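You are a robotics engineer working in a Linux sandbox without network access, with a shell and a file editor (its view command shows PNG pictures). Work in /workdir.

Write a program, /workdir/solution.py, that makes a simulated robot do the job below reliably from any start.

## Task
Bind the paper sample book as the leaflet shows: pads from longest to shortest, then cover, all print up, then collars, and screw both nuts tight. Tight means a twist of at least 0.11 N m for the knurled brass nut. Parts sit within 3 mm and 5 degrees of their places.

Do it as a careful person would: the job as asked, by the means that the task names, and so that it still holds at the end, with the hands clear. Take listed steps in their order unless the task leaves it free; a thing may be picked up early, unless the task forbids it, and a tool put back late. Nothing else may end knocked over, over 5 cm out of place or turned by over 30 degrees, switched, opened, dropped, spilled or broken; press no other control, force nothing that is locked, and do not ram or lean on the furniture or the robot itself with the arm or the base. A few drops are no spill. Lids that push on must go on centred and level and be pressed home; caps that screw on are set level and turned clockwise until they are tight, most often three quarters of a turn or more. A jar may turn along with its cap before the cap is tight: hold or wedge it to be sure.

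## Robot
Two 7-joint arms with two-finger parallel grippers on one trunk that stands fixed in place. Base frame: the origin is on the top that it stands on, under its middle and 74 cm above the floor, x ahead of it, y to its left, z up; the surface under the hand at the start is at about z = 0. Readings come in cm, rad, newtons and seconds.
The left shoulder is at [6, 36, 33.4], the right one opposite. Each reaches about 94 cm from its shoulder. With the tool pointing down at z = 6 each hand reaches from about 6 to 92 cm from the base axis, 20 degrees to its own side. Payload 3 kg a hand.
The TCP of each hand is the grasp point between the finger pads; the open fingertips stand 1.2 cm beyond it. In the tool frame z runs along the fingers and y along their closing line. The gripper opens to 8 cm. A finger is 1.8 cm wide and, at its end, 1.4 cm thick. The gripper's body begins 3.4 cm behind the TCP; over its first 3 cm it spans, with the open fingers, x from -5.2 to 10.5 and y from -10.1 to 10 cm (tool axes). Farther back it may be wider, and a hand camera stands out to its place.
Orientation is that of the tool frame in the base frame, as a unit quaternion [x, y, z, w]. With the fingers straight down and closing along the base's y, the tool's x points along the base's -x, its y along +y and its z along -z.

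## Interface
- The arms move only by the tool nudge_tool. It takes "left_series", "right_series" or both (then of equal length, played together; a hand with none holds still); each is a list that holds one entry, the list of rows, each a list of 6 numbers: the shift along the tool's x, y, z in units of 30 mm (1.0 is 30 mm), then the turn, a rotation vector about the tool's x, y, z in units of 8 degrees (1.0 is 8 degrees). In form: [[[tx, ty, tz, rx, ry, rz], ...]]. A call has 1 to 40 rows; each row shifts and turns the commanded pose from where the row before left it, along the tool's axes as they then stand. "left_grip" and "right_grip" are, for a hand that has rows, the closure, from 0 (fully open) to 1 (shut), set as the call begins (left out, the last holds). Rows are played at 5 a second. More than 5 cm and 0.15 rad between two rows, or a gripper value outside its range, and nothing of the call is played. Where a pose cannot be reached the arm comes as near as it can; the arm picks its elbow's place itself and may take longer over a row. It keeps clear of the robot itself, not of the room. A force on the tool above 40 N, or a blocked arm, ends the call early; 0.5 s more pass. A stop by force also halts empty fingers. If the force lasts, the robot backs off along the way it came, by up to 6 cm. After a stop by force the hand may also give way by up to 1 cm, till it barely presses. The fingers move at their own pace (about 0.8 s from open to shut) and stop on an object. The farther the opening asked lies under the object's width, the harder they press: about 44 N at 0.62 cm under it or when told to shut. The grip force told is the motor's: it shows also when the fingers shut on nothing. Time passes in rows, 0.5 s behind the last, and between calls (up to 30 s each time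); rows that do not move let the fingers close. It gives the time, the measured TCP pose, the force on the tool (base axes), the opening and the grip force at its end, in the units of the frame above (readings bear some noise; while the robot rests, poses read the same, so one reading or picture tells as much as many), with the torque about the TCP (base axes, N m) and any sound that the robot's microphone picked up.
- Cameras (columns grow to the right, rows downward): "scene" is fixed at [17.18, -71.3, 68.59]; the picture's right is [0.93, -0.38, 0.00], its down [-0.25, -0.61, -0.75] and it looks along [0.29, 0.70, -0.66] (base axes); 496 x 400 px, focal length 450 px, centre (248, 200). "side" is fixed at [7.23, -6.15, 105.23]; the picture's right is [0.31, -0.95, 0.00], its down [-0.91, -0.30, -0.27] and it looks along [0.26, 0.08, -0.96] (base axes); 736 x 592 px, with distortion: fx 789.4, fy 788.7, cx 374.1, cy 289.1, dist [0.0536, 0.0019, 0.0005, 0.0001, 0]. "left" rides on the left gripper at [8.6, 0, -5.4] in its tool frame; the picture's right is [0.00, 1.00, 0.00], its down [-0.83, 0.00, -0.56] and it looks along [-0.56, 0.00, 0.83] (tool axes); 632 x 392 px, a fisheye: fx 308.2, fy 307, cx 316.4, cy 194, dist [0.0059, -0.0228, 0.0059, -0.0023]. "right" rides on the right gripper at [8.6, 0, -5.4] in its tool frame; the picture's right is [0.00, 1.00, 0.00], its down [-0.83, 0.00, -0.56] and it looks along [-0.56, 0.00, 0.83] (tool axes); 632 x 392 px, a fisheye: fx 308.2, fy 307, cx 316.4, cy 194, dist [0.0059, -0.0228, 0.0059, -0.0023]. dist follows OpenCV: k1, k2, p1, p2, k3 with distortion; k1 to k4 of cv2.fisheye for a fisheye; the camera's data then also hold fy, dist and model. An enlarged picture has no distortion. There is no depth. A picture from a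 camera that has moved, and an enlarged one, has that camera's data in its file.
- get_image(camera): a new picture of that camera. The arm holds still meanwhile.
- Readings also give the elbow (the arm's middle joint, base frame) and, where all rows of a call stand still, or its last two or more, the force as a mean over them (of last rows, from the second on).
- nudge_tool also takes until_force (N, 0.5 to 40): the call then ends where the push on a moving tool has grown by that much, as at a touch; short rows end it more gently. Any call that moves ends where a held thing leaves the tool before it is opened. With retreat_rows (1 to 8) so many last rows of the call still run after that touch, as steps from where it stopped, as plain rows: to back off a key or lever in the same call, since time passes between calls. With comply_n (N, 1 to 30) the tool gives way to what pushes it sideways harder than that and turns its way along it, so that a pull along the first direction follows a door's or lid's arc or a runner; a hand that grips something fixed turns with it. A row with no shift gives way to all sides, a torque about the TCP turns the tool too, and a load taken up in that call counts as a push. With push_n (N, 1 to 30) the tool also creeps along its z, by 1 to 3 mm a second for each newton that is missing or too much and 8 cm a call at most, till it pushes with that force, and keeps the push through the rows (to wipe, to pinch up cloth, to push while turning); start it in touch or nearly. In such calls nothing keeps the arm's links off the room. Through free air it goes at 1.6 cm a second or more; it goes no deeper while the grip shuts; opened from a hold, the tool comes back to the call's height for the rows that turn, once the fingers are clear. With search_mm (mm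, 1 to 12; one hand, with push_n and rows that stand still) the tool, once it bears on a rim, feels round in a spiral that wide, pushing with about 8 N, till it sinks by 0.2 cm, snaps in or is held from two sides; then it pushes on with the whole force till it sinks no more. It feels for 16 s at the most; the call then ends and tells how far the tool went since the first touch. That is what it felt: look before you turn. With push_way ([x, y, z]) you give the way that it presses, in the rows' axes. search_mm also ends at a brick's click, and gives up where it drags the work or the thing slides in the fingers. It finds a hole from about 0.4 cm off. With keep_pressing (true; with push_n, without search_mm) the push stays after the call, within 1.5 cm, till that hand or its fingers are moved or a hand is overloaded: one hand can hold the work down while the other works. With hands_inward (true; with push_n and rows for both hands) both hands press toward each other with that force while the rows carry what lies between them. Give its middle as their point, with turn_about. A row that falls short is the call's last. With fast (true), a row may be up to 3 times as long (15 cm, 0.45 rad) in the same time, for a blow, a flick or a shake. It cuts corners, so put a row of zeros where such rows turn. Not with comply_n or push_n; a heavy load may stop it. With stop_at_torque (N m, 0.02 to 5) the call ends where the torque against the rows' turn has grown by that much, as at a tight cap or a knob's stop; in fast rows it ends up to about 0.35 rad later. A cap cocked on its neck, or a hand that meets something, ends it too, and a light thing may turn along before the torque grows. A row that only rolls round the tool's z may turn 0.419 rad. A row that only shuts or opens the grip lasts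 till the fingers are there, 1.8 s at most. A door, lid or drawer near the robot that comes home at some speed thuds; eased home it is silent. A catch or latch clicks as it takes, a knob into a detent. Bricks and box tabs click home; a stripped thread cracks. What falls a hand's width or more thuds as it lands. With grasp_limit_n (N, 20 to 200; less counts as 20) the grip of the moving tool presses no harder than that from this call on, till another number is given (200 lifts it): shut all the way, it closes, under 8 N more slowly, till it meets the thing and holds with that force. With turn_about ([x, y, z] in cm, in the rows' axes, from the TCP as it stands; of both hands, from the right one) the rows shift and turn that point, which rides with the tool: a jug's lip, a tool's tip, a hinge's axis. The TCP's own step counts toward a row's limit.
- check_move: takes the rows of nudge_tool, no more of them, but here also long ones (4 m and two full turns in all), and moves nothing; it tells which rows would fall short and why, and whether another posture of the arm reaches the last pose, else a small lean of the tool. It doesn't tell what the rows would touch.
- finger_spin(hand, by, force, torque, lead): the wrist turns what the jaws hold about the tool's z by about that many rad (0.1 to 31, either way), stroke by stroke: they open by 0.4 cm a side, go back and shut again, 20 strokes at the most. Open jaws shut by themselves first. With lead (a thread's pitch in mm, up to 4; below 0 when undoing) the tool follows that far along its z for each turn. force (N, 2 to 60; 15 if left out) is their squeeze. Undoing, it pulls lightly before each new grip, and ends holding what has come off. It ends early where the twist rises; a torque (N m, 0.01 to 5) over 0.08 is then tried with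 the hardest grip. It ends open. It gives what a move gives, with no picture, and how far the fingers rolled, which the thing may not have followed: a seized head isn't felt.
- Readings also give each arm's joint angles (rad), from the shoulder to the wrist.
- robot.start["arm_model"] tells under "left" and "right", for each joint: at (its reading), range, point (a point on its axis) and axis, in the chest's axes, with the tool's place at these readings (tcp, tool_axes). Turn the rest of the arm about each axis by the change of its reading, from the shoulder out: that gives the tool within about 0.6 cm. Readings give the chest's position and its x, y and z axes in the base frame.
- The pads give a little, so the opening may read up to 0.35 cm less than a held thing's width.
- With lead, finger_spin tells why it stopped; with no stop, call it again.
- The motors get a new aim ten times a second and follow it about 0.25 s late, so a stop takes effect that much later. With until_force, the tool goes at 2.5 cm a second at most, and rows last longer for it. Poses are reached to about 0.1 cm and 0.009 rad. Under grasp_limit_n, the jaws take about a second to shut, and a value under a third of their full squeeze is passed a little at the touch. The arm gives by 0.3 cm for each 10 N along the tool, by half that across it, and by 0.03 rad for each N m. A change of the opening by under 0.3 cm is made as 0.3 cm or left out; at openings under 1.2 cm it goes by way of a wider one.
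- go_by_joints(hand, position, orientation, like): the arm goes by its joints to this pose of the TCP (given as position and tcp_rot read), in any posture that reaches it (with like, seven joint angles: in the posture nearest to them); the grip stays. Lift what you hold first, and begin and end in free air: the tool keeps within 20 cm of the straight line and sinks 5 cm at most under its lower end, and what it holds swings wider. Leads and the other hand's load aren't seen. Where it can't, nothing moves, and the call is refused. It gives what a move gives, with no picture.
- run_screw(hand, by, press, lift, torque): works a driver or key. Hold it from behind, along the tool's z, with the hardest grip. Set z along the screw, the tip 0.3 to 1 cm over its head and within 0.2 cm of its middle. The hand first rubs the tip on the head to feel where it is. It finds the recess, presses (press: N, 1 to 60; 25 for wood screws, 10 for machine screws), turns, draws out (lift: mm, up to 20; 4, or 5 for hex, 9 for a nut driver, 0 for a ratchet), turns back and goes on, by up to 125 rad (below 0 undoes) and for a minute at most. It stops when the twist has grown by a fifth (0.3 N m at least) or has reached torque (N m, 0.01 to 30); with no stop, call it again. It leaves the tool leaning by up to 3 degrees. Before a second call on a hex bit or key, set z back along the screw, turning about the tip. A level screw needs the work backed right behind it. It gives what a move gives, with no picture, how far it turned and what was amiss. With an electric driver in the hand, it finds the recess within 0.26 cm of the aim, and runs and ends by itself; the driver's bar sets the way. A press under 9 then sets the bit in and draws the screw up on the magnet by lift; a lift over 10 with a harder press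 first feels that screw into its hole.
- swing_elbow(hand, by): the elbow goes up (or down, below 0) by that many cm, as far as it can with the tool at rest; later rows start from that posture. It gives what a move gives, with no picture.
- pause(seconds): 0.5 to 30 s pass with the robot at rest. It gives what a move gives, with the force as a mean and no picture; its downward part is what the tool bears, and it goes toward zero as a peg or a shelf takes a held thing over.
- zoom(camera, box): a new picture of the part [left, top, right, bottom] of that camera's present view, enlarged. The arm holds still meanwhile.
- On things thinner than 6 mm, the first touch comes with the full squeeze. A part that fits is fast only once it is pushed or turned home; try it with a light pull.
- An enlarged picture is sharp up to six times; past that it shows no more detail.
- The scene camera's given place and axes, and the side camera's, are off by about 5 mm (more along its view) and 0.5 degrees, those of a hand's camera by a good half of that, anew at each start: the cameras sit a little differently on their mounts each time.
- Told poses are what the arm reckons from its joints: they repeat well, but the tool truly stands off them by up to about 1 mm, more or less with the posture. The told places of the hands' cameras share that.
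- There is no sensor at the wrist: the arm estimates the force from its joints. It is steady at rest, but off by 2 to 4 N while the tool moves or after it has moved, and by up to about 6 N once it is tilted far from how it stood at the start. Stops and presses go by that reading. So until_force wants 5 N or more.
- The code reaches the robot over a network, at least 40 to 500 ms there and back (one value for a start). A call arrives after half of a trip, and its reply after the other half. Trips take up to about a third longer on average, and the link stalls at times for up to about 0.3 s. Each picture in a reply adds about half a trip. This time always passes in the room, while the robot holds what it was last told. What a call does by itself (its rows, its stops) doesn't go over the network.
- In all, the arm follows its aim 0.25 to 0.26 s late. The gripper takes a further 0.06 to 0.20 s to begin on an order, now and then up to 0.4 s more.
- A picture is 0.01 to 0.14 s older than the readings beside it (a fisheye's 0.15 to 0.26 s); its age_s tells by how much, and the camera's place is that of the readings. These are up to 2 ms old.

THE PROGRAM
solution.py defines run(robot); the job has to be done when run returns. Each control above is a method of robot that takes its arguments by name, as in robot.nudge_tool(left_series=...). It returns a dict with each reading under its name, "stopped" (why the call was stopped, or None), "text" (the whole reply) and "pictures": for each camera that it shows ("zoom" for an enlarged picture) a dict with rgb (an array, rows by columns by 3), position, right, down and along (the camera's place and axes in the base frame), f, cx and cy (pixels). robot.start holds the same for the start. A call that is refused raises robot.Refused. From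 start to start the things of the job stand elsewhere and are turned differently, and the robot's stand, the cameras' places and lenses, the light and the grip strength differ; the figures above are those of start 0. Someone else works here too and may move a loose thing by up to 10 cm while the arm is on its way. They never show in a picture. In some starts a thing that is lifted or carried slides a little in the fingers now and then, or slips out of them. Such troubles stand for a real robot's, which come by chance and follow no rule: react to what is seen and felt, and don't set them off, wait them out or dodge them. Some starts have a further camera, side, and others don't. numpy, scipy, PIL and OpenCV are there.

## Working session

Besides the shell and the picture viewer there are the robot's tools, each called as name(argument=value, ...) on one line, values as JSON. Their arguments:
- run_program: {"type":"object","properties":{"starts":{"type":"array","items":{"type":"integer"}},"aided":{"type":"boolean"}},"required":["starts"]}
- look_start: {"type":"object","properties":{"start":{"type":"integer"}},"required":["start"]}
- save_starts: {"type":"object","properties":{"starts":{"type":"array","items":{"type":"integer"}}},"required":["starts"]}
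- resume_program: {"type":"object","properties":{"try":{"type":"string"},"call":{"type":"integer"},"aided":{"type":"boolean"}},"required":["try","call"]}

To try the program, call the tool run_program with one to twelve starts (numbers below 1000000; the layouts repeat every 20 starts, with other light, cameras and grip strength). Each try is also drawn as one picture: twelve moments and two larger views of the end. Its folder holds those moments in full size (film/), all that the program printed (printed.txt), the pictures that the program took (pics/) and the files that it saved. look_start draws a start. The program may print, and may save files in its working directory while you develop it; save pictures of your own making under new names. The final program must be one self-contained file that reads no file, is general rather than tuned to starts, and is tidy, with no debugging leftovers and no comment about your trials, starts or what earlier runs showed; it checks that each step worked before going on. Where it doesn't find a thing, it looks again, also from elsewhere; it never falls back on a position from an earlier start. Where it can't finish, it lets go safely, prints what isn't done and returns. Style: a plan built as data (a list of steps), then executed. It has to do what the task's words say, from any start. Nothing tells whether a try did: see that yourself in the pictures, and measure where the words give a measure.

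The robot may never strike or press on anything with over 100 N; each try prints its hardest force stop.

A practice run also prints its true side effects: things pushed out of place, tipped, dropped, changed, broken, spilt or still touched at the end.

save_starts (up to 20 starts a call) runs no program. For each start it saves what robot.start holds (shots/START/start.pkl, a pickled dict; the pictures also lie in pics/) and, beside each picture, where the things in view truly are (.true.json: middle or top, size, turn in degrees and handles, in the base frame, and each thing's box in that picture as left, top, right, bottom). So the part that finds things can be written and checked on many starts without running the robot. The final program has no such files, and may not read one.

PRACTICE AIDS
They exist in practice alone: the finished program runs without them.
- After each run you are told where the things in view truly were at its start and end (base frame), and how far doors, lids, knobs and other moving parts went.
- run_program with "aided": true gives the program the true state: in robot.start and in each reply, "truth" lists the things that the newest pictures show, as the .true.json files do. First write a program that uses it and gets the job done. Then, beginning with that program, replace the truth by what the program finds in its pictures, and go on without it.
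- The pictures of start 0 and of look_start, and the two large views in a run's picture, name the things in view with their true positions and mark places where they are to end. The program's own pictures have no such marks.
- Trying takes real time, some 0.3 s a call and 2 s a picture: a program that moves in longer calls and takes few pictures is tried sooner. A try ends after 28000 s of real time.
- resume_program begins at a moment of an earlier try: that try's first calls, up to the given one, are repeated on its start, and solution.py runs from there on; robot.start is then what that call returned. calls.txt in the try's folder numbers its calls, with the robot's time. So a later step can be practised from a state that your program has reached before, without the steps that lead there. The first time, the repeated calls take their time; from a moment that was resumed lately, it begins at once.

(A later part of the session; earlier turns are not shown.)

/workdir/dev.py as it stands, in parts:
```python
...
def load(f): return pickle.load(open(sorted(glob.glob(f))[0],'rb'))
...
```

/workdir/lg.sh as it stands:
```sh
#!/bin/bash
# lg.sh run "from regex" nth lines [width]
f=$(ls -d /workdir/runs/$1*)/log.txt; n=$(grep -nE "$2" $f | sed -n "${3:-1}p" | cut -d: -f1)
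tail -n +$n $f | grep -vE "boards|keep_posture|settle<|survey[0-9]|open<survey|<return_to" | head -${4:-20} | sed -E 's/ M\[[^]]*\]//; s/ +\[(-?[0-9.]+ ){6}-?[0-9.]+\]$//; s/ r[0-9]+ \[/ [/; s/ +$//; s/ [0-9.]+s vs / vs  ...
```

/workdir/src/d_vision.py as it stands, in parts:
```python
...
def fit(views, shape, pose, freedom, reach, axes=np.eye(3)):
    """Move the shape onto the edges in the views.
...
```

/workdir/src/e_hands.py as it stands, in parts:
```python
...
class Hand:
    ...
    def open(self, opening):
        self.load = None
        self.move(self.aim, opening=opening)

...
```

run_program(starts=[111,113,115,116,119,102], aided=true)

```text
start 111: the program ran to its end; ended at 1083 s after 899 calls; force stops 0; side effects: none; picture: runs/044_start111/film.png
truly, at the start (base frame, cm): back board with posts middle [29.5, -3.0, 3.9], turned -90.0 degrees; purple paper pad middle [32.2, 25.5, 1.9], turned -90.0 degrees; blue paper pad middle [40.8, -31.5, 1.9], turned -90.0 degrees; green paper pad middle [23.6, -31.5, 1.9], turned -90.0 degrees; yellow paper pad middle [49.4, 25.5, 1.9], turned -90.0 degrees; orange paper pad middle [49.4, -31.5, 1.9], turned -90.0 degrees; red paper pad middle [23.6, 25.5, 1.9], turned -90.0 degrees; pink paper pad middle [40.8, 25.5, 1.9], turned -90.0 degrees; white paper pad middle [32.2, -31.5, 1.9], turned -90.0 degrees; front cover middle [44.0, 5.5, 1.8], turned -90.0 degrees; steel collar middle [49.9, -16.9, 0.4], turned 30.0 degrees; steel collar middle [45.4, -8.5, 1.2], turned -55.0 degrees; knurled brass nut middle [49.6, 6.4, 0.7], turned -151.0 degrees; knurled brass nut middle [39.3, -6.1, 0.7], turned -85.0 degrees; sample book leaflet middle [62.6, -3.0, 13.3], turned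 -90.0 degrees; right pad board middle [36.5, -31.5, 0.8], turned -90.0 degrees
truly, at the end (base frame, cm): back board with posts middle [29.6, -2.8, 3.9], turned -91.0 degrees; purple paper pad middle [29.6, -2.6, 1.0], turned -91.0 degrees; blue paper pad middle [29.6, -1.9, 1.6], turned -91.0 degrees; green paper pad middle [29.6, -1.1, 2.2], turned -91.0 degrees; yellow paper pad middle [29.9, -0.5, 2.8], turned -89.0 degrees; orange paper pad middle [29.8, 0.2, 3.4], turned -90.0 degrees; red paper pad middle [29.8, 0.9, 3.9], turned -90.0 degrees; pink paper pad middle [29.8, 1.6, 4.5], turned -90.0 degrees; white paper pad middle [29.8, 2.3, 5.1], turned -90.0 degrees; front cover middle [29.8, 3.0, 5.6], turned -90.0 degrees; steel collar middle [31.6, 5.9, 6.1], turned -17.0 degrees; steel collar middle [28.0, 6.0, 6.1], turned -17.0 degrees; knurled brass nut middle [31.6, 6.0, 7.2], turned 33.0 degrees; knurled brass nut middle [28.0, 6.0, 7.2], turned 142.0 degrees; teal t-shirt middle [43.4, -63.0, 3.0], its own corners (two of the hem, then the upper outer ends) [[35.6, -60.9, 0.2], [42.2, -65.9, 0.5], [42.1, -71.6, 0.1], [37.8, -54.1, 0.1]], the middle of its top edge [53.2, -65.5, 0.9], 18% lying open
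put on the blue pad: the blue pad slipped out of the fingers
The first nut stood a twist of 0.22 N m.
The second nut stood a twist of 0.32 N m.
The book is bound and both nuts are tight.

start 113: the program ran to its end; ended at 1335 s after 840 calls; force stops 0; side effects: none; picture: runs/044_start113/film.png
truly, at the start (base frame, cm): back board with posts middle [29.5, 2.0, 3.9], turned -90.0 degrees; purple paper pad middle [32.2, 30.5, 1.9], turned -90.0 degrees; blue paper pad middle [40.8, -26.5, 1.9], turned -90.0 degrees; green paper pad middle [23.6, -26.5, 1.9], turned -90.0 degrees; yellow paper pad middle [49.4, 30.5, 1.9], turned -90.0 degrees; orange paper pad middle [49.4, -26.5, 1.9], turned -90.0 degrees; red paper pad middle [23.6, 30.5, 1.9], turned -90.0 degrees; pink paper pad middle [40.8, 30.5, 1.9], turned -90.0 degrees; white paper pad middle [32.2, -26.5, 1.9], turned -90.0 degrees; front cover middle [44.0, 10.5, 1.8], turned -90.0 degrees; steel collar middle [49.6, -6.6, 0.4], turned 74.0 degrees; steel collar middle [39.5, -3.6, 0.4], turned -174.0 degrees; knurled brass nut middle [45.1, -13.1, 0.7], turned 0.0 degrees; knurled brass nut middle [38.2, 1.1, 0.7], turned 60.0 degrees; left pad board middle [36.5, 30.5, 0.8], turned -90.0 degrees; sample book leaflet middle [62.6, 2.0, 13.3], turned -90.0 degrees
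truly, at the end (base frame, cm): back board with posts middle [29.2, 2.4, 3.9], turned -91.0 degrees; purple paper pad middle [29.2, 2.5, 1.0], turned -91.0 degrees; blue paper pad middle [29.2, 3.3, 1.6], turned -91.0 degrees; green paper pad middle [29.4, 4.0, 2.2], turned -90.0 degrees; yellow paper pad middle [29.3, 4.7, 2.8], turned -90.0 degrees; orange paper pad middle [29.4, 5.4, 3.4], turned -90.0 degrees; red paper pad middle [29.4, 6.1, 3.9], turned -90.0 degrees; pink paper pad middle [29.3, 6.7, 4.5], turned -90.0 degrees; white paper pad middle [29.4, 7.5, 5.1], turned -90.0 degrees; front cover middle [29.4, 8.1, 5.6], turned -90.0 degrees; steel collar middle [27.6, 11.2, 6.1], turned 25.0 degrees; steel collar middle [31.1, 11.2, 6.1], turned 147.0 degrees; knurled brass nut middle [27.5, 11.2, 7.2], turned -138.0 degrees; knurled brass nut middle [31.1, 11.2, 7.2], turned -109.0 degrees; teal t-shirt middle [43.4, -58.0, 3.0], its own corners (two of the hem, then the upper outer ends) [[35.6, -55.9, 0.2], [42.2, -60.9, 0.5], [42.1, -66.6, 0.1], [37.8, -49.1, 0.1]], the middle of its top edge [53.2, -60.5, 0.9], 18% lying open
put on the blue pad: the blue pad slipped out of the fingers
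The first nut stood a twist of 0.27 N m.
The second nut stood a twist of 0.21 N m.
The book is bound and both nuts are tight.

start 115: the program ran to its end; ended at 1878 s after 1394 calls; force stops 0; side effects: none; picture: runs/044_start115/film.png
truly, at the start (base frame, cm): back board with posts middle [29.5, 2.0, 3.9], turned -90.0 degrees; purple paper pad middle [31.4, 29.2, 1.9], turned -89.0 degrees; blue paper pad middle [41.3, -27.6, 1.9], turned -89.0 degrees; green paper pad middle [24.1, -28.0, 1.9], turned -89.0 degrees; yellow paper pad middle [48.6, 29.6, 1.9], turned -89.0 degrees; orange paper pad middle [49.9, -27.4, 1.9], turned -89.0 degrees; red paper pad middle [22.8, 29.0, 1.9], turned -89.0 degrees; pink paper pad middle [40.0, 29.4, 1.9], turned -89.0 degrees; white paper pad middle [32.7, -27.8, 1.9], turned -89.0 degrees; front cover middle [44.8, 10.9, 1.8], turned -88.0 degrees; steel collar middle [39.6, -6.1, 0.4], turned 129.0 degrees; steel collar middle [39.5, -2.8, 0.4], turned 25.0 degrees; knurled brass nut middle [48.6, 1.4, 1.5], turned -94.0 degrees; knurled brass nut middle [45.2, -13.2, 0.7], turned 174.0 degrees; sample book leaflet middle [62.4, 1.4, 13.3], turned -89.0 degrees; right pad board middle [36.9, -27.7, 0.8], turned -89.0 degrees
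truly, at the end (base frame, cm): back board with posts middle [29.6, 2.1, 3.9], turned -89.0 degrees; purple paper pad middle [29.6, 2.3, 1.0], turned -89.0 degrees; blue paper pad middle [29.6, 3.0, 1.6], turned -89.0 degrees; green paper pad middle [29.6, 3.7, 2.2], turned -89.0 degrees; yellow paper pad middle [29.6, 4.4, 2.8], turned -89.0 degrees; orange paper pad middle [29.5, 5.0, 3.3], turned -89.0 degrees; red paper pad middle [29.5, 5.7, 3.9], turned -89.0 degrees; pink paper pad middle [29.5, 6.5, 4.5], turned -89.0 degrees; white paper pad middle [29.5, 7.2, 5.1], turned -89.0 degrees; front cover middle [29.5, 7.9, 5.6], turned -89.0 degrees; steel collar middle [31.3, 10.9, 6.1], turned 87.0 degrees; steel collar middle [27.7, 10.8, 6.1], turned -15.0 degrees; knurled brass nut middle [27.7, 10.8, 7.2], turned 130.0 degrees; knurled brass nut middle [31.3, 10.9, 7.2], turned 49.0 degrees; teal t-shirt middle [43.4, -58.0, 3.0], its own corners (two of the hem, then the upper outer ends) [[35.6, -55.9, 0.2], [42.2, -60.9, 0.5], [42.1, -66.6, 0.1], [37.8, -49.1, 0.1]], the middle of its top edge [53.2, -60.5, 0.9], 18% lying open
put on the red pad: the red pad slipped out of the fingers
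tighten the first nut: the nut does not come tight
tighten the first nut: the nut does not come tight
tighten the first nut: the nut does not come tight
tighten the first nut: the nut does not come tight
The first nut stood a twist of 0.17 N m.
The second nut stood a twist of 0.28 N m.
The book is bound and both nuts are tight.

start 116: the program ran to its end; ended at 1302 s after 893 calls; force stops 0; side effects: none; picture: runs/044_start116/film.png
truly, at the start (base frame, cm): back board with posts middle [30.2, -4.8, 3.9], turned -88.0 degrees; purple paper pad middle [32.2, 25.5, 1.9], turned -90.0 degrees; blue paper pad middle [40.8, -31.5, 1.9], turned -90.0 degrees; green paper pad middle [23.6, -31.5, 1.9], turned -90.0 degrees; yellow paper pad middle [49.4, 25.5, 1.9], turned -90.0 degrees; orange paper pad middle [49.4, -31.5, 1.9], turned -90.0 degrees; red paper pad middle [23.6, 25.5, 1.9], turned -90.0 degrees; pink paper pad middle [40.8, 25.5, 1.9], turned -90.0 degrees; white paper pad middle [32.2, -31.5, 1.9], turned -90.0 degrees; front cover middle [45.6, 6.4, 1.8], turned -93.0 degrees; steel collar middle [46.1, -9.1, 1.2], turned -1.0 degrees; steel collar middle [38.5, -4.6, 0.4], turned 99.0 degrees; knurled brass nut middle [48.5, -5.8, 1.5], turned 74.0 degrees; knurled brass nut middle [49.7, -18.2, 0.7], turned 169.0 degrees; right pad board middle [36.5, -31.5, 0.8], turned -90.0 degrees; sample book leaflet middle [62.6, -3.0, 13.3], turned -90.0 degrees
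truly, at the end (base frame, cm): back board with posts middle [30.2, -5.0, 3.9], turned -89.0 degrees; purple paper pad middle [30.2, -4.8, 1.0], turned -89.0 degrees; blue paper pad middle [30.1, -4.1, 1.6], turned -89.0 degrees; green paper pad middle [30.2, -3.4, 2.2], turned -89.0 degrees; yellow paper pad middle [30.1, -2.7, 2.8], turned -89.0 degrees; orange paper pad middle [30.1, -2.0, 3.3], turned -88.0 degrees; red paper pad middle [30.1, -1.3, 3.9], turned -88.0 degrees; pink paper pad middle [30.1, -0.6, 4.5], turned -88.0 degrees; white paper pad middle [30.1, 0.1, 5.1], turned -88.0 degrees; front cover middle [30.1, 0.8, 5.6], turned -88.0 degrees; steel collar middle [31.8, 3.8, 6.1], turned -40.0 degrees; steel collar middle [28.2, 3.7, 6.1], turned 63.0 degrees; knurled brass nut middle [31.7, 3.9, 7.2], turned -168.0 degrees; knurled brass nut middle [28.1, 3.8, 7.2], turned 30.0 degrees; teal t-shirt middle [43.3, -63.0, 3.0], its own corners (two of the hem, then the upper outer ends) [[35.6, -60.9, 0.2], [42.2, -65.9, 0.5], [42.1, -71.6, 0.1], [37.8, -54.1, 0.1]], the middle of its top edge [53.2, -65.5, 0.9], 18% lying open
The first nut stood a twist of 0.41 N m.
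The second nut stood a twist of 0.25 N m.
The book is bound and both nuts are tight.

start 119: the program ran to its end; ended at 1511 s after 984 calls; force stops 0; side effects: none; picture: runs/044_start119/film.png
truly, at the start (base frame, cm): back board with posts middle [29.5, -3.0, 3.9], turned -90.0 degrees; purple paper pad middle [32.3, 23.7, 1.9], turned -90.0 degrees; blue paper pad middle [40.9, -33.3, 1.9], turned -90.0 degrees; green paper pad middle [23.7, -33.3, 1.9], turned -90.0 degrees; yellow paper pad middle [49.5, 23.7, 1.9], turned -90.0 degrees; orange paper pad middle [49.5, -33.3, 1.9], turned -90.0 degrees; red paper pad middle [23.7, 23.7, 1.9], turned -90.0 degrees; pink paper pad middle [40.9, 23.7, 1.9], turned -90.0 degrees; white paper pad middle [32.3, -33.3, 1.9], turned -90.0 degrees; front cover middle [44.0, 5.5, 1.8], turned -90.0 degrees; steel collar middle [39.5, -4.0, 0.4], turned 79.0 degrees; steel collar middle [49.4, -1.9, 0.4], turned -123.0 degrees; knurled brass nut middle [38.4, -11.2, 0.9], turned 82.0 degrees; knurled brass nut middle [49.2, -17.7, 0.7], turned -65.0 degrees; right pad board middle [36.6, -33.3, 0.8], turned -90.0 degrees; sample book leaflet middle [62.7, -4.8, 13.3], turned -90.0 degrees
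truly, at the end (base frame, cm): back board with posts middle [29.4, -2.9, 3.9], turned -90.0 degrees; purple paper pad middle [29.4, -2.7, 1.0], turned -90.0 degrees; blue paper pad middle [29.4, -2.0, 1.6], turned -90.0 degrees; green paper pad middle [29.4, -1.3, 2.2], turned -90.0 degrees; yellow paper pad middle [29.4, -0.6, 2.8], turned -90.0 degrees; orange paper pad middle [29.4, 0.1, 3.3], turned -90.0 degrees; red paper pad middle [29.5, 0.8, 3.9], turned -89.0 degrees; pink paper pad middle [29.4, 1.5, 4.5], turned -89.0 degrees; white paper pad middle [29.4, 2.2, 5.1], turned -90.0 degrees; front cover middle [29.4, 2.9, 5.6], turned -90.0 degrees; steel collar middle [27.6, 5.9, 6.1], turned 25.0 degrees; steel collar middle [31.2, 5.9, 6.1], turned -156.0 degrees; knurled brass nut middle [31.2, 5.9, 7.2], turned -6.0 degrees; knurled brass nut middle [27.6, 5.9, 7.2], turned 143.0 degrees; teal t-shirt middle [43.4, -63.0, 3.0], its own corners (two of the hem, then the upper outer ends) [[35.6, -60.9, 0.2], [42.2, -65.9, 0.5], [42.1, -71.6, 0.1], [37.8, -54.1, 0.1]], the middle of its top edge [53.2, -65.5, 0.9], 18% lying open
The first nut stood a twist of 0.21 N m.
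The second nut stood a twist of 0.19 N m.
The book is bound and both nuts are tight.

start 102: the program ran to its end; ended at 1264 s after 1094 calls; force stops 0; side effects: none; picture: runs/044_start102/film.png
truly, at the start (base frame, cm): back board with posts middle [29.5, 2.0, 3.9], turned -90.0 degrees; purple paper pad middle [32.2, 30.5, 1.9], turned -90.0 degrees; blue paper pad middle [40.8, -26.5, 1.9], turned -90.0 degrees; green paper pad middle [23.6, -26.5, 1.9], turned -90.0 degrees; yellow paper pad middle [49.4, 30.5, 1.9], turned -90.0 degrees; orange paper pad middle [49.4, -26.5, 1.9], turned -90.0 degrees; red paper pad middle [23.6, 30.5, 1.9], turned -90.0 degrees; pink paper pad middle [40.8, 30.5, 1.9], turned -90.0 degrees; white paper pad middle [32.2, -26.5, 1.9], turned -90.0 degrees; front cover middle [45.3, 10.7, 1.8], turned -93.0 degrees; steel collar middle [40.1, -5.1, 0.7], turned -91.0 degrees; steel collar middle [42.8, -8.5, 1.2], turned -74.0 degrees; knurled brass nut middle [48.1, -3.8, 1.5], turned -80.0 degrees; knurled brass nut middle [42.0, 2.9, 1.5], turned -87.0 degrees; sample book leaflet middle [62.6, 2.0, 13.3], turned -90.0 degrees; cover board middle [44.8, 2.2, 0.8], turned -93.0 degrees
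truly, at the end (base frame, cm): back board with posts middle [29.5, 2.2, 3.9], turned -92.0 degrees; purple paper pad middle [29.5, 2.4, 1.0], turned -92.0 degrees; blue paper pad middle [29.5, 3.0, 1.6], turned -92.0 degrees; green paper pad middle [29.5, 3.8, 2.2], turned -92.0 degrees; yellow paper pad middle [29.6, 4.4, 2.8], turned -92.0 degrees; orange paper pad middle [29.6, 5.2, 3.4], turned -92.0 degrees; red paper pad middle [29.6, 5.8, 3.9], turned -93.0 degrees; pink paper pad middle [29.5, 6.6, 4.5], turned -94.0 degrees; white paper pad middle [29.6, 7.3, 5.1], turned -94.0 degrees; front cover middle [29.7, 7.9, 5.6], turned -93.0 degrees; steel collar middle [31.6, 10.8, 6.1], turned -21.0 degrees; steel collar middle [28.0, 11.0, 6.1], turned -112.0 degrees; knurled brass nut middle [28.0, 11.0, 7.2], turned 140.0 degrees; knurled brass nut middle [31.6, 10.9, 7.2], turned 116.0 degrees; teal t-shirt middle [43.4, -58.0, 3.0], its own corners (two of the hem, then the upper outer ends) [[35.6, -55.9, 0.2], [42.2, -60.9, 0.5], [42.1, -66.6, 0.1], [37.8, -49.1, 0.1]], the middle of its top edge [53.2, -60.5, 0.9], 18% lying open
put on the second collar: a collar is not to be found
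The first nut stood a twist of 0.23 N m.
The second nut stood a twist of 0.24 N m.
The book is bound and both nuts are tight.
```

```bash
cd /workdir; ls runs/044_start111; grep -E "refine<let_go|match_posts<locate_posts<sight|GAP|close<tighten" runs/044_start111/log.txt | sed -E 's/^ +//; s/fit([0-9]+) [a-z_]+<([a-z_]+)<[a-z_]+/\1 \2/; s/ T[0-9.]+ [0-9.]+s//; s/paper //' | cut -c1-130 | head -40
```

```text
calls.txt
dbg
film
film.png
log.txt
pics
printed.txt
solution.py
state00.pkl
state01.pkl
state02.pkl
state03.pkl
state04.pkl
state05.pkl
state06.pkl
state07.pkl
state08.pkl
state09.pkl
state10.pkl
state11.pkl
state12.pkl
state13.pkl
state14.pkl
state15.pkl
state16.pkl
state17.pkl
state18.pkl
016 locate_posts s0.83 [29.52 5.82 7.44] y90.1 
019 let_go_and_check s0.69 [29.46 -2.75 1.01] y90.1 vs purple [-0.04 0.05 0.01] y-90 T0
031 locate_posts s0.85 [29.48 5.84 7.44] y90.2 
034 let_go_and_check s0.75 [29.46 -2.08 1.58] y90.2 vs blue p [0.06 0.02 -0.02] y-90 T0
047 locate_posts s0.94 [29.49 5.82 7.47] y90.2 
050 let_go_and_check s0.72 [29.54 -1.39 2.13] y89.9 vs green  [0.04 0.01 -0.07] y-90 T0
057 locate_posts s0.88 [29.55 5.84 7.47] y89.8 
060 let_go_and_check s0.74 [29.77 -0.65 2.86] y91.6 vs yellow [0.07 0.05 0.06] y-88 T0
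067 locate_posts s0.81 [29.51 5.85 7.48] y90.0 
070 let_go_and_check s0.67 [29.56 0.04 3.51] y90.8 vs orange [0.06 -0.06 0.11] y-90 T0
077 locate_posts s0.85 [29.50 5.86 7.49] y90.5 
080 let_go_and_check s0.72 [29.63 0.82 4.01] y90.4 vs red pa [0.03 0.02 0.01] y-90 T0
087 locate_posts s0.79 [29.50 5.88 7.48] y90.3 
090 let_go_and_check s0.75 [29.55 1.55 4.59] y90.2 vs pink p [0.05 0.05 -0.01] y-90 T0
097 locate_posts s0.82 [29.52 5.95 7.48] y90.3 
100 let_go_and_check s0.72 [29.52 2.22 5.16] y90.2 vs white  [0.02 0.02 -0.04] y-90 T0
107 locate_posts s0.81 [29.49 5.89 7.49] y90.3 
110 let_go_and_check s0.60 [29.52 2.84 5.49] y90.5 vs front cover [0.02 -0.06 -0.11] y-90 T0
117 locate_posts s0.75 [29.52 5.91 7.49] y90.2 
127 locate_posts s0.77 [29.50 5.91 7.52] y89.8 
137 locate_posts s0.82 [29.59 5.85 7.51] y90.0 
146 locate_posts s0.79 [29.57 5.91 7.51] y89.8 
GAP 0 0.41 [('[29.50 -2.90 3.90]', -90.0), ('[31.40 5.90 7.80]', -106.0), ('[27.80 5.90 7.80]', -44.0)]
GAP 0 -0.05 [('[29.40 -2.90 3.90]', -92.0), ('[31.40 5.90 7.80]', -108.0), ('[27.80 6.00 7.30]', -49.0)]
GAP 1 0.41 [('[29.40 -2.90 3.90]', -92.0), ('[31.40 5.90 7.80]', -108.0), ('[27.80 6.00 7.30]', -49.0)]
GAP 1 -0.08 [('[29.40 -2.80 3.90]', -92.0), ('[31.50 5.90 7.30]', -123.0), ('[27.90 6.00 7.30]', -49.0)]
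#805 r close<tighten_nut<action t964.0 r1781 [29.43 -11.70 2.12] y90 p-25 o5.59/19 F[-2 2 1] M[-0.02 -0.24 0.00]    
#850 r close<tighten_nut<action t1019.1 r2117 [29.52 -11.65 2.10] y90 p-25 o5.59/19 F[-2 3 0] M[-0.10 -0.33 -0.35]    
```

```bash
cd /workdir && ./lg.sh 044_start115 "STEP 14" 1 2000 200 | grep -E "STEP|SETBACK|GAP|TWIST" | sed -E 's/\[\(.*//' | tr '\n' ' ' | sed 's/TWIST //g; s/==/\n==/g; s/!!/\n!!/g' | cut -c1-400; ./lg.sh 044_start115 "STEP 16" 1 34 200 | cut -c1-150 | tail -24;  grep -A14 "STEP 16" runs/044_start115/log.txt >/dev/null; grep -E "try_twist" runs/044_start115/log.txt | sed -n '7,12p' | cut -c1-150
```

```text
== STEP 14 run the first nut down calls 541 clock 663 real 1000 GAP 0 0.42  GAP 0 -0.04  
== STEP 15 run the second nut down calls 623 clock 800 real 1365 GAP 1 0.44  GAP 1 -0.07  
== STEP 16 tighten the first nut calls 691 clock 924 real 1760 0.18 0.20 0.16 0.13 -0.06 -0.02 0.10 0.06 0.00 0.06 0.02 0.08 0.12 0.06 0.09 0.08 -0.02 0.02 0.05 0.03 0.11 0.06 0.00 0.03 0.07 0.03 0.10 0.04 0.03 -0.04 0.10 -0.04 0.10 0.14 0.04 0.03 
!! SETBACK the nut does not come tight 0.15 0.02 0.09 0.03 0.00 0.11 0.13 0.05 0.07 0.09 0.01 0.04 0.11 -0.06 0.13 0.11 0.07 -0.05 0.07 -0.01 0.08 0.07 0.04 0.10 0.12 -0.05 0.04 0.09 0.01 -0.05 0.01 0.04 0.07 0.10 0.06 0.05 
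!! SETBACK the nut does not come tight 0.13 0.06 0.04 0.14 0.03 0.05 0.11 0.04 0.07 0.12 -0.02 0.06 0.11 0.07 0.08 0.15 0.07 0.14 0.05 0.00 0.09 0.07 -0.01 -0.03 0.07 0.03 0.09 0.07 0.03 0.07 0.10 0.06 0.12 0.02 0.02 0.09 
!! SETBACK the nut does not come tight 0.09 0.08 0.00 0.14 0.05 -0.09 0.16 -0.05 -0.06 -0.03 0.04 -0.01 0.12 0.05 0.08 0.11 0.07 0.04 -0.09 0.05 0.04 0.10 0.04 0.07 0.09 0.05 0.08 0.11 -0.02 0.08 0.08 0.06 0.09 0.01 0.03 0.09 
!! SETBACK the nut does not come tight 0.03 0.09 0.08 0.10 0.07 -0.02 0.14 0.03 0.09 0.17 0.03 0.02 0.10 0.15 0.06 0.13 0.06 0.11 0.15 0.05 0.06 0.09 0.04 0.08 0.10 0.03 0.09 0.14 0.01 -0.11 
== STEP 17 tighten the second nut calls 1354 clock 1823 real 6443 -0.02 0.05 0.15 0.21 0.23 0.28 
== STEP 18 take the hands away calls 1384 clock 1862 real 6644 
TWIST 0.18
#706 l roll<try_twist<tighten_nut t940.5 [27.71 10.93 8.16] y-43 p0 o1.66/30 F[1 1 0]
#707 l open<try_twist<tighten_nut t941.5 [27.71 10.93 8.16] y-43 p-0 o2.26/0 F[1 1 0]
TWIST 0.20
#708 l roll<try_twist<tighten_nut t942.7 [27.72 10.94 8.16] y-49 p-0 o1.66/30 F[-1 0 0]
#709 l open<try_twist<tighten_nut t943.7 [27.72 10.94 8.15] y-49 p-0 o2.26/0 F[0 0 -0]
TWIST 0.16
#710 l roll<tighten_nut<action t945.5 [27.71 10.91 8.16] y51 p-0 o2.26/0 F[1 1 1]
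#711 l roll<tighten_nut<action t947.5 [27.72 10.95 8.12] y-31 p-0 o1.70/30 F[-0 1 2]
#712 l open<tighten_nut<action t948.5 [27.72 10.95 8.12] y-31 p-0 o2.33/0 F[0 0 1]
#713 l roll<try_twist<tighten_nut t949.7 [27.72 10.97 8.12] y-37 p-0 o1.70/30 F[1 0 0]
#714 l open<try_twist<tighten_nut t950.7 [27.72 10.86 8.13] y-37 p-0 o2.29/0 F[1 0 0]
TWIST 0.13
#715 l roll<try_twist<tighten_nut t951.9 [27.72 10.91 8.13] y-43 p-0 o1.70/30 F[0 1 0]
#716 l open<try_twist<tighten_nut t952.9 [27.71 10.91 8.13] y-43 p-0 o2.29/0 F[0 0 0]
TWIST -0.06
#717 l roll<try_twist<tighten_nut t954.1 [27.72 10.89 8.12] y-49 p-0 o1.66/30 F[-0 0 0]
#718 l open<try_twist<tighten_nut t955.6 [27.72 10.91 8.15] y-49 p-0 o2.26/0 F[0 0 -0]
TWIST -0.02
#719 l roll<tighten_nut<action t957.4 [27.68 10.97 8.22] y51 p-0 o2.26/0 F[0 -0 1]
#720 l roll<tighten_nut<action t959.2 [27.70 10.92 8.17] y-31 p0 o1.70/30 F[2 -0 1]
#721 l open<tighten_nut<action t960.4 [27.69 10.92 8.17] y-31 p0 o2.33/0 F[1 1 1]
#722 l roll<try_twist<tighten_nut t961.5 [27.70 10.92 8.17] y-37 p0 o1.70/30 F[0 -0 2]
#723 l open<try_twist<tighten_nut t962.5 [27.70 10.92 8.17] y-37 p0 o2.29/0 F[2 0 1]
  #713 l roll<try_twist<tighten_nut t949.7 r1904 [27.72 10.97 8.12] y-37 p-0 o1.70/30 F[1 0 0] M[0.01 0.02 0.32]    
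  #714 l open<try_twist<tighten_nut t950.7 r1910 [27.72 10.86 8.13] y-37 p-0 o2.29/0 F[1 0 0] M[0.02 0.13 0.19]    
  #715 l roll<try_twist<tighten_nut t951.9 r1917 [27.72 10.91 8.13] y-43 p-0 o1.70/30 F[0 1 0] M[-0.01 0.05 0.07]    
  #716 l open<try_twist<tighten_nut t952.9 r1923 [27.71 10.91 8.13] y-43 p-0 o2.29/0 F[0 0 0] M[-0.03 0.10 0.13]    
  #717 l roll<try_twist<tighten_nut t954.1 r1931 [27.72 10.89 8.12] y-49 p-0 o1.66/30 F[-0 0 0] M[-0.02 0.19 0.31]    
  #718 l open<try_twist<tighten_nut t955.6 r1940 [27.72 10.91 8.15] y-49 p-0 o2.26/0 F[0 0 -0] M[-0.08 0.01 0.33]    
```

```bash
cd /workdir && grep -ciE "crack|click|thud" runs/044_start115/log.txt; grep -iE "crack" runs/044_*/log.txt | head -3; python3 - <<'EOF'
import pickle,re
run='runs/044_start115'; on=False
for l in open(run+'/log.txt'):
    if 'STEP 15' in l: on=True
    if on and ('STEP' in l or 'SETBACK' in l): print(l[:50].strip())
    m=re.match(r'\s+fit(\d+) (\S+)',l)
    if on and m:
        T=pickle.load(open('%s/dbg/%s.pkl'%(run,m.group(1)),'rb'))['truth']
        print('  ',m.group(1),m.group(2)[-28:],[(t['centre'][0],t['centre'][2],t['yaw']) for t in T if 'nut' in t['name'] or 'collar' in t['name']])
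EOF
for s in 111 113 115 116 119 102; do echo $s $(./lg.sh 044_start$s "STEP 16" 1 2000 200 | grep -E "STEP 17|TWIST" | head -40| sed -E 's/TWIST //; s/== STEP.*/|/' | tr '\n' ' ' | cut -c1-150) $(grep -E "roll<try_twist" runs/044_start$s/log.txt | head -1 | grep -oE "o[0-9.]+/[0-9]+"); done
```

```text
0
== STEP 15 run the second nut down calls 623 clock
   153 s<locate_posts<gap_under_nut [(31.3, 6.2, 86.0), (27.7, 6.1, -16.0), (27.7, 7.3, -130.0), (31.3, 7.8, -59.0)]
   154 s<locate_posts<gap_under_nut [(31.3, 6.2, 86.0), (27.7, 6.1, -16.0), (27.7, 7.3, -130.0), (31.3, 7.8, -59.0)]
   155 nder_nut<run_nut_down<action [(31.3, 6.2, 86.0), (27.7, 6.1, -16.0), (27.7, 7.3, -130.0), (31.3, 7.8, -59.0)]
   156 s<locate_posts<reach_for_nut [(31.3, 6.2, 86.0), (27.7, 6.1, -16.0), (27.7, 7.3, -130.0), (31.3, 7.8, -59.0)]
   157 s<locate_posts<gap_under_nut [(31.3, 6.1, 86.0), (27.7, 6.1, -16.0), (27.7, 7.3, -129.0), (31.3, 7.3, -151.0)]
   158 s<locate_posts<gap_under_nut [(31.3, 6.1, 86.0), (27.7, 6.1, -16.0), (27.7, 7.3, -129.0), (31.3, 7.3, -151.0)]
   159 nder_nut<run_nut_down<action [(31.3, 6.1, 86.0), (27.7, 6.1, -16.0), (27.7, 7.3, -129.0), (31.3, 7.3, -151.0)]
== STEP 16 tighten the first nut calls 691 clock 9
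   160 s<locate_posts<reach_for_nut [(31.3, 6.1, 87.0), (27.7, 6.1, -15.0), (27.7, 7.3, -128.0), (31.3, 7.3, -150.0)]
!! SETBACK the nut does not come tight
   161 match_posts<find_book<survey [(31.2, 6.1, 87.0), (27.6, 6.1, -15.0), (27.7, 7.2, 129.0), (31.3, 7.3, -150.0)]
   163 sts<locate_posts<steady_book [(31.2, 6.1, 87.0), (27.6, 6.1, -15.0), (27.7, 7.2, 129.0), (31.3, 7.3, -150.0)]
   164 s<locate_posts<reach_for_nut [(31.2, 6.1, 87.0), (27.6, 6.1, -14.0), (27.6, 7.2, 129.0), (31.2, 7.3, -150.0)]
!! SETBACK the nut does not come tight
   165 match_posts<find_book<survey [(31.2, 6.1, 87.0), (27.6, 6.1, -14.0), (27.6, 7.2, 129.0), (31.2, 7.3, -149.0)]
   167 sts<locate_posts<steady_book [(31.2, 6.1, 87.0), (27.6, 6.1, -14.0), (27.6, 7.2, 129.0), (31.2, 7.3, -149.0)]
   168 s<locate_posts<reach_for_nut [(31.2, 6.1, 87.0), (27.6, 6.1, -15.0), (27.6, 7.2, 129.0), (31.2, 7.3, -150.0)]
!! SETBACK the nut does not come tight
   169 match_posts<find_book<survey [(31.2, 6.1, 88.0), (27.6, 6.1, -14.0), (27.6, 7.2, 129.0), (31.2, 7.3, -149.0)]
   171 sts<locate_posts<steady_book [(31.2, 6.1, 88.0), (27.6, 6.1, -14.0), (27.6, 7.2, 129.0), (31.2, 7.3, -149.0)]
   172 s<locate_posts<reach_for_nut [(31.2, 6.1, 88.0), (27.6, 6.1, -14.0), (27.6, 7.2, 129.0), (31.2, 7.3, -149.0)]
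!! SETBACK the nut does not come tight
   173 match_posts<find_book<survey [(31.2, 6.1, 88.0), (27.6, 6.1, -14.0), (27.7, 7.2, 129.0), (31.3, 7.3, -149.0)]
   175 sts<locate_posts<steady_book [(31.2, 6.1, 88.0), (27.6, 6.1, -14.0), (27.7, 7.2, 129.0), (31.3, 7.3, -149.0)]
   176 s<locate_posts<reach_for_nut [(31.2, 6.1, 88.0), (27.6, 6.1, -14.0), (27.6, 7.2, 129.0), (31.2, 7.3, -149.0)]
== STEP 17 tighten the second nut calls 1354 clock
   177 s<locate_posts<reach_for_nut [(31.2, 6.1, 88.0), (27.6, 6.1, -14.0), (27.6, 7.2, 129.0), (31.2, 7.3, -149.0)]
== STEP 18 take the hands away calls 1384 clock 18
111 0.22 0.11 0.18 0.08 0.12 -0.01 0.21 0.17 0.17 | 0.04 0.10 0.08 0.10 0.32 0.17 0.19 0.28 0.05 o1.67/24
113 0.21 0.15 0.24 0.12 0.06 0.04 0.27 0.15 0.09 | 0.09 0.08 -0.06 -0.01 0.08 0.01 0.21 0.16 0.07 0.19 0.14 0.03 o1.66/31
115 0.18 0.20 0.16 0.13 -0.06 -0.02 0.10 0.06 0.00 0.06 0.02 0.08 0.12 0.06 0.09 0.08 -0.02 0.02 0.05 0.03 0.11 0.06 0.00 0.03 0.07 0.03 0.10 0.04 0.03 -0 o1.66/30
116 0.12 0.13 0.16 0.13 0.18 0.41 -0.04 0.11 0.33 | -0.02 0.06 0.03 0.06 0.07 0.03 0.16 0.19 0.19 0.24 0.25 0.20 o1.70/38
119 0.08 0.12 0.11 0.05 0.02 -0.04 0.16 0.21 0.06 0.13 0.09 0.02 0.16 0.14 0.09 | 0.02 0.05 0.05 0.15 0.19 0.15 0.17 0.12 0.15 o1.66/26
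102 0.18 0.16 0.20 0.13 0.00 -0.01 0.17 0.23 0.15 | 0.13 0.24 0.16 0.00 0.04 0.13 0.14 0.07 -0.06 0.19 -0.05 0.02 o1.65/31
```

```bash
cd /workdir && ls exp; grep -lE "finger_spin|stop_at_torque" runs/*/solution.py | wc -l; for f in $(grep -lE "rolled|torque" runs/0[0-3]*/log.txt runs/0[0-3]*/printed.txt 2>/dev/null | tail -30); do echo $f $(grep -cE "rolled|torque" $f); done | tr '\n' ';' | cut -c1-1200; echo; grep -hE "rolled|finger_spin" runs/0[0-3]*/log.txt runs/0[0-3]*/printed.txt | sed -E 's/ +/ /g' | cut -c1-420 | awk 'NR%3==0' | head -8
```

```text
awk.py
drop.py
e1.py
e2.py
e3.py
e4.py
e5.py
flip.py
94
runs/019_start0/log.txt 3;runs/020_start0/log.txt 4;runs/021_start0/log.txt 4;runs/027_start0/log.txt 1;runs/030_start0/log.txt 3;

 TEXT left_position: [27.72, 10.49, 7.56] | left_tcp_rot: [-0.001, 1.0, 0.0, -0.001] | left_force: [-0.9, 0.7, 0.5] | left_mean force: [-1.0, 0.71, 0.57] | left_moment: [-0.11, -0.13, -0.07] | left_opening: 0.0 | left_gripper_force: 34.0 | left_joint angles: [0.503, 0.051, 0.339, 2.913, -0.084, 0.183, 0.925] | stops so far: 1, the hardest at 45 N | fingers rolled: 0.0 | strokes: 0 | stopped: the jaws are shut, and ho
fingers rolled: 0.0
clock: 72.7 | left_position: [27.76, 10.78, 8.58] | left_tcp_rot: [1.0, -0.018, -0.002, 0.002] | left_force: [0.2, -0.5, -0.1] | left_mean force: [0.16, -0.49, -0.02] | left_moment: [0.05, 0.0, 0.1] | left_opening: 2.85 | left_gripper_force: 0.0 | left_joint angles: [0.44, -0.002, 0.422, 2.927, 0.024, 0.216, -2.34] | fingers rolled: 6.301 | strokes: 3
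 #739 l t918.3 r588 [28.08 11.35 8.09] y19 p0 o2.77/0 F[-0 2 -0] M[-0.03 -0.05 0.03] STOP the twist at the wrist rose to the torque asked for fingers rolled: 0.384 | strokes: 2 | stopped: the twist at the wrist rose to the torque asked for 
```

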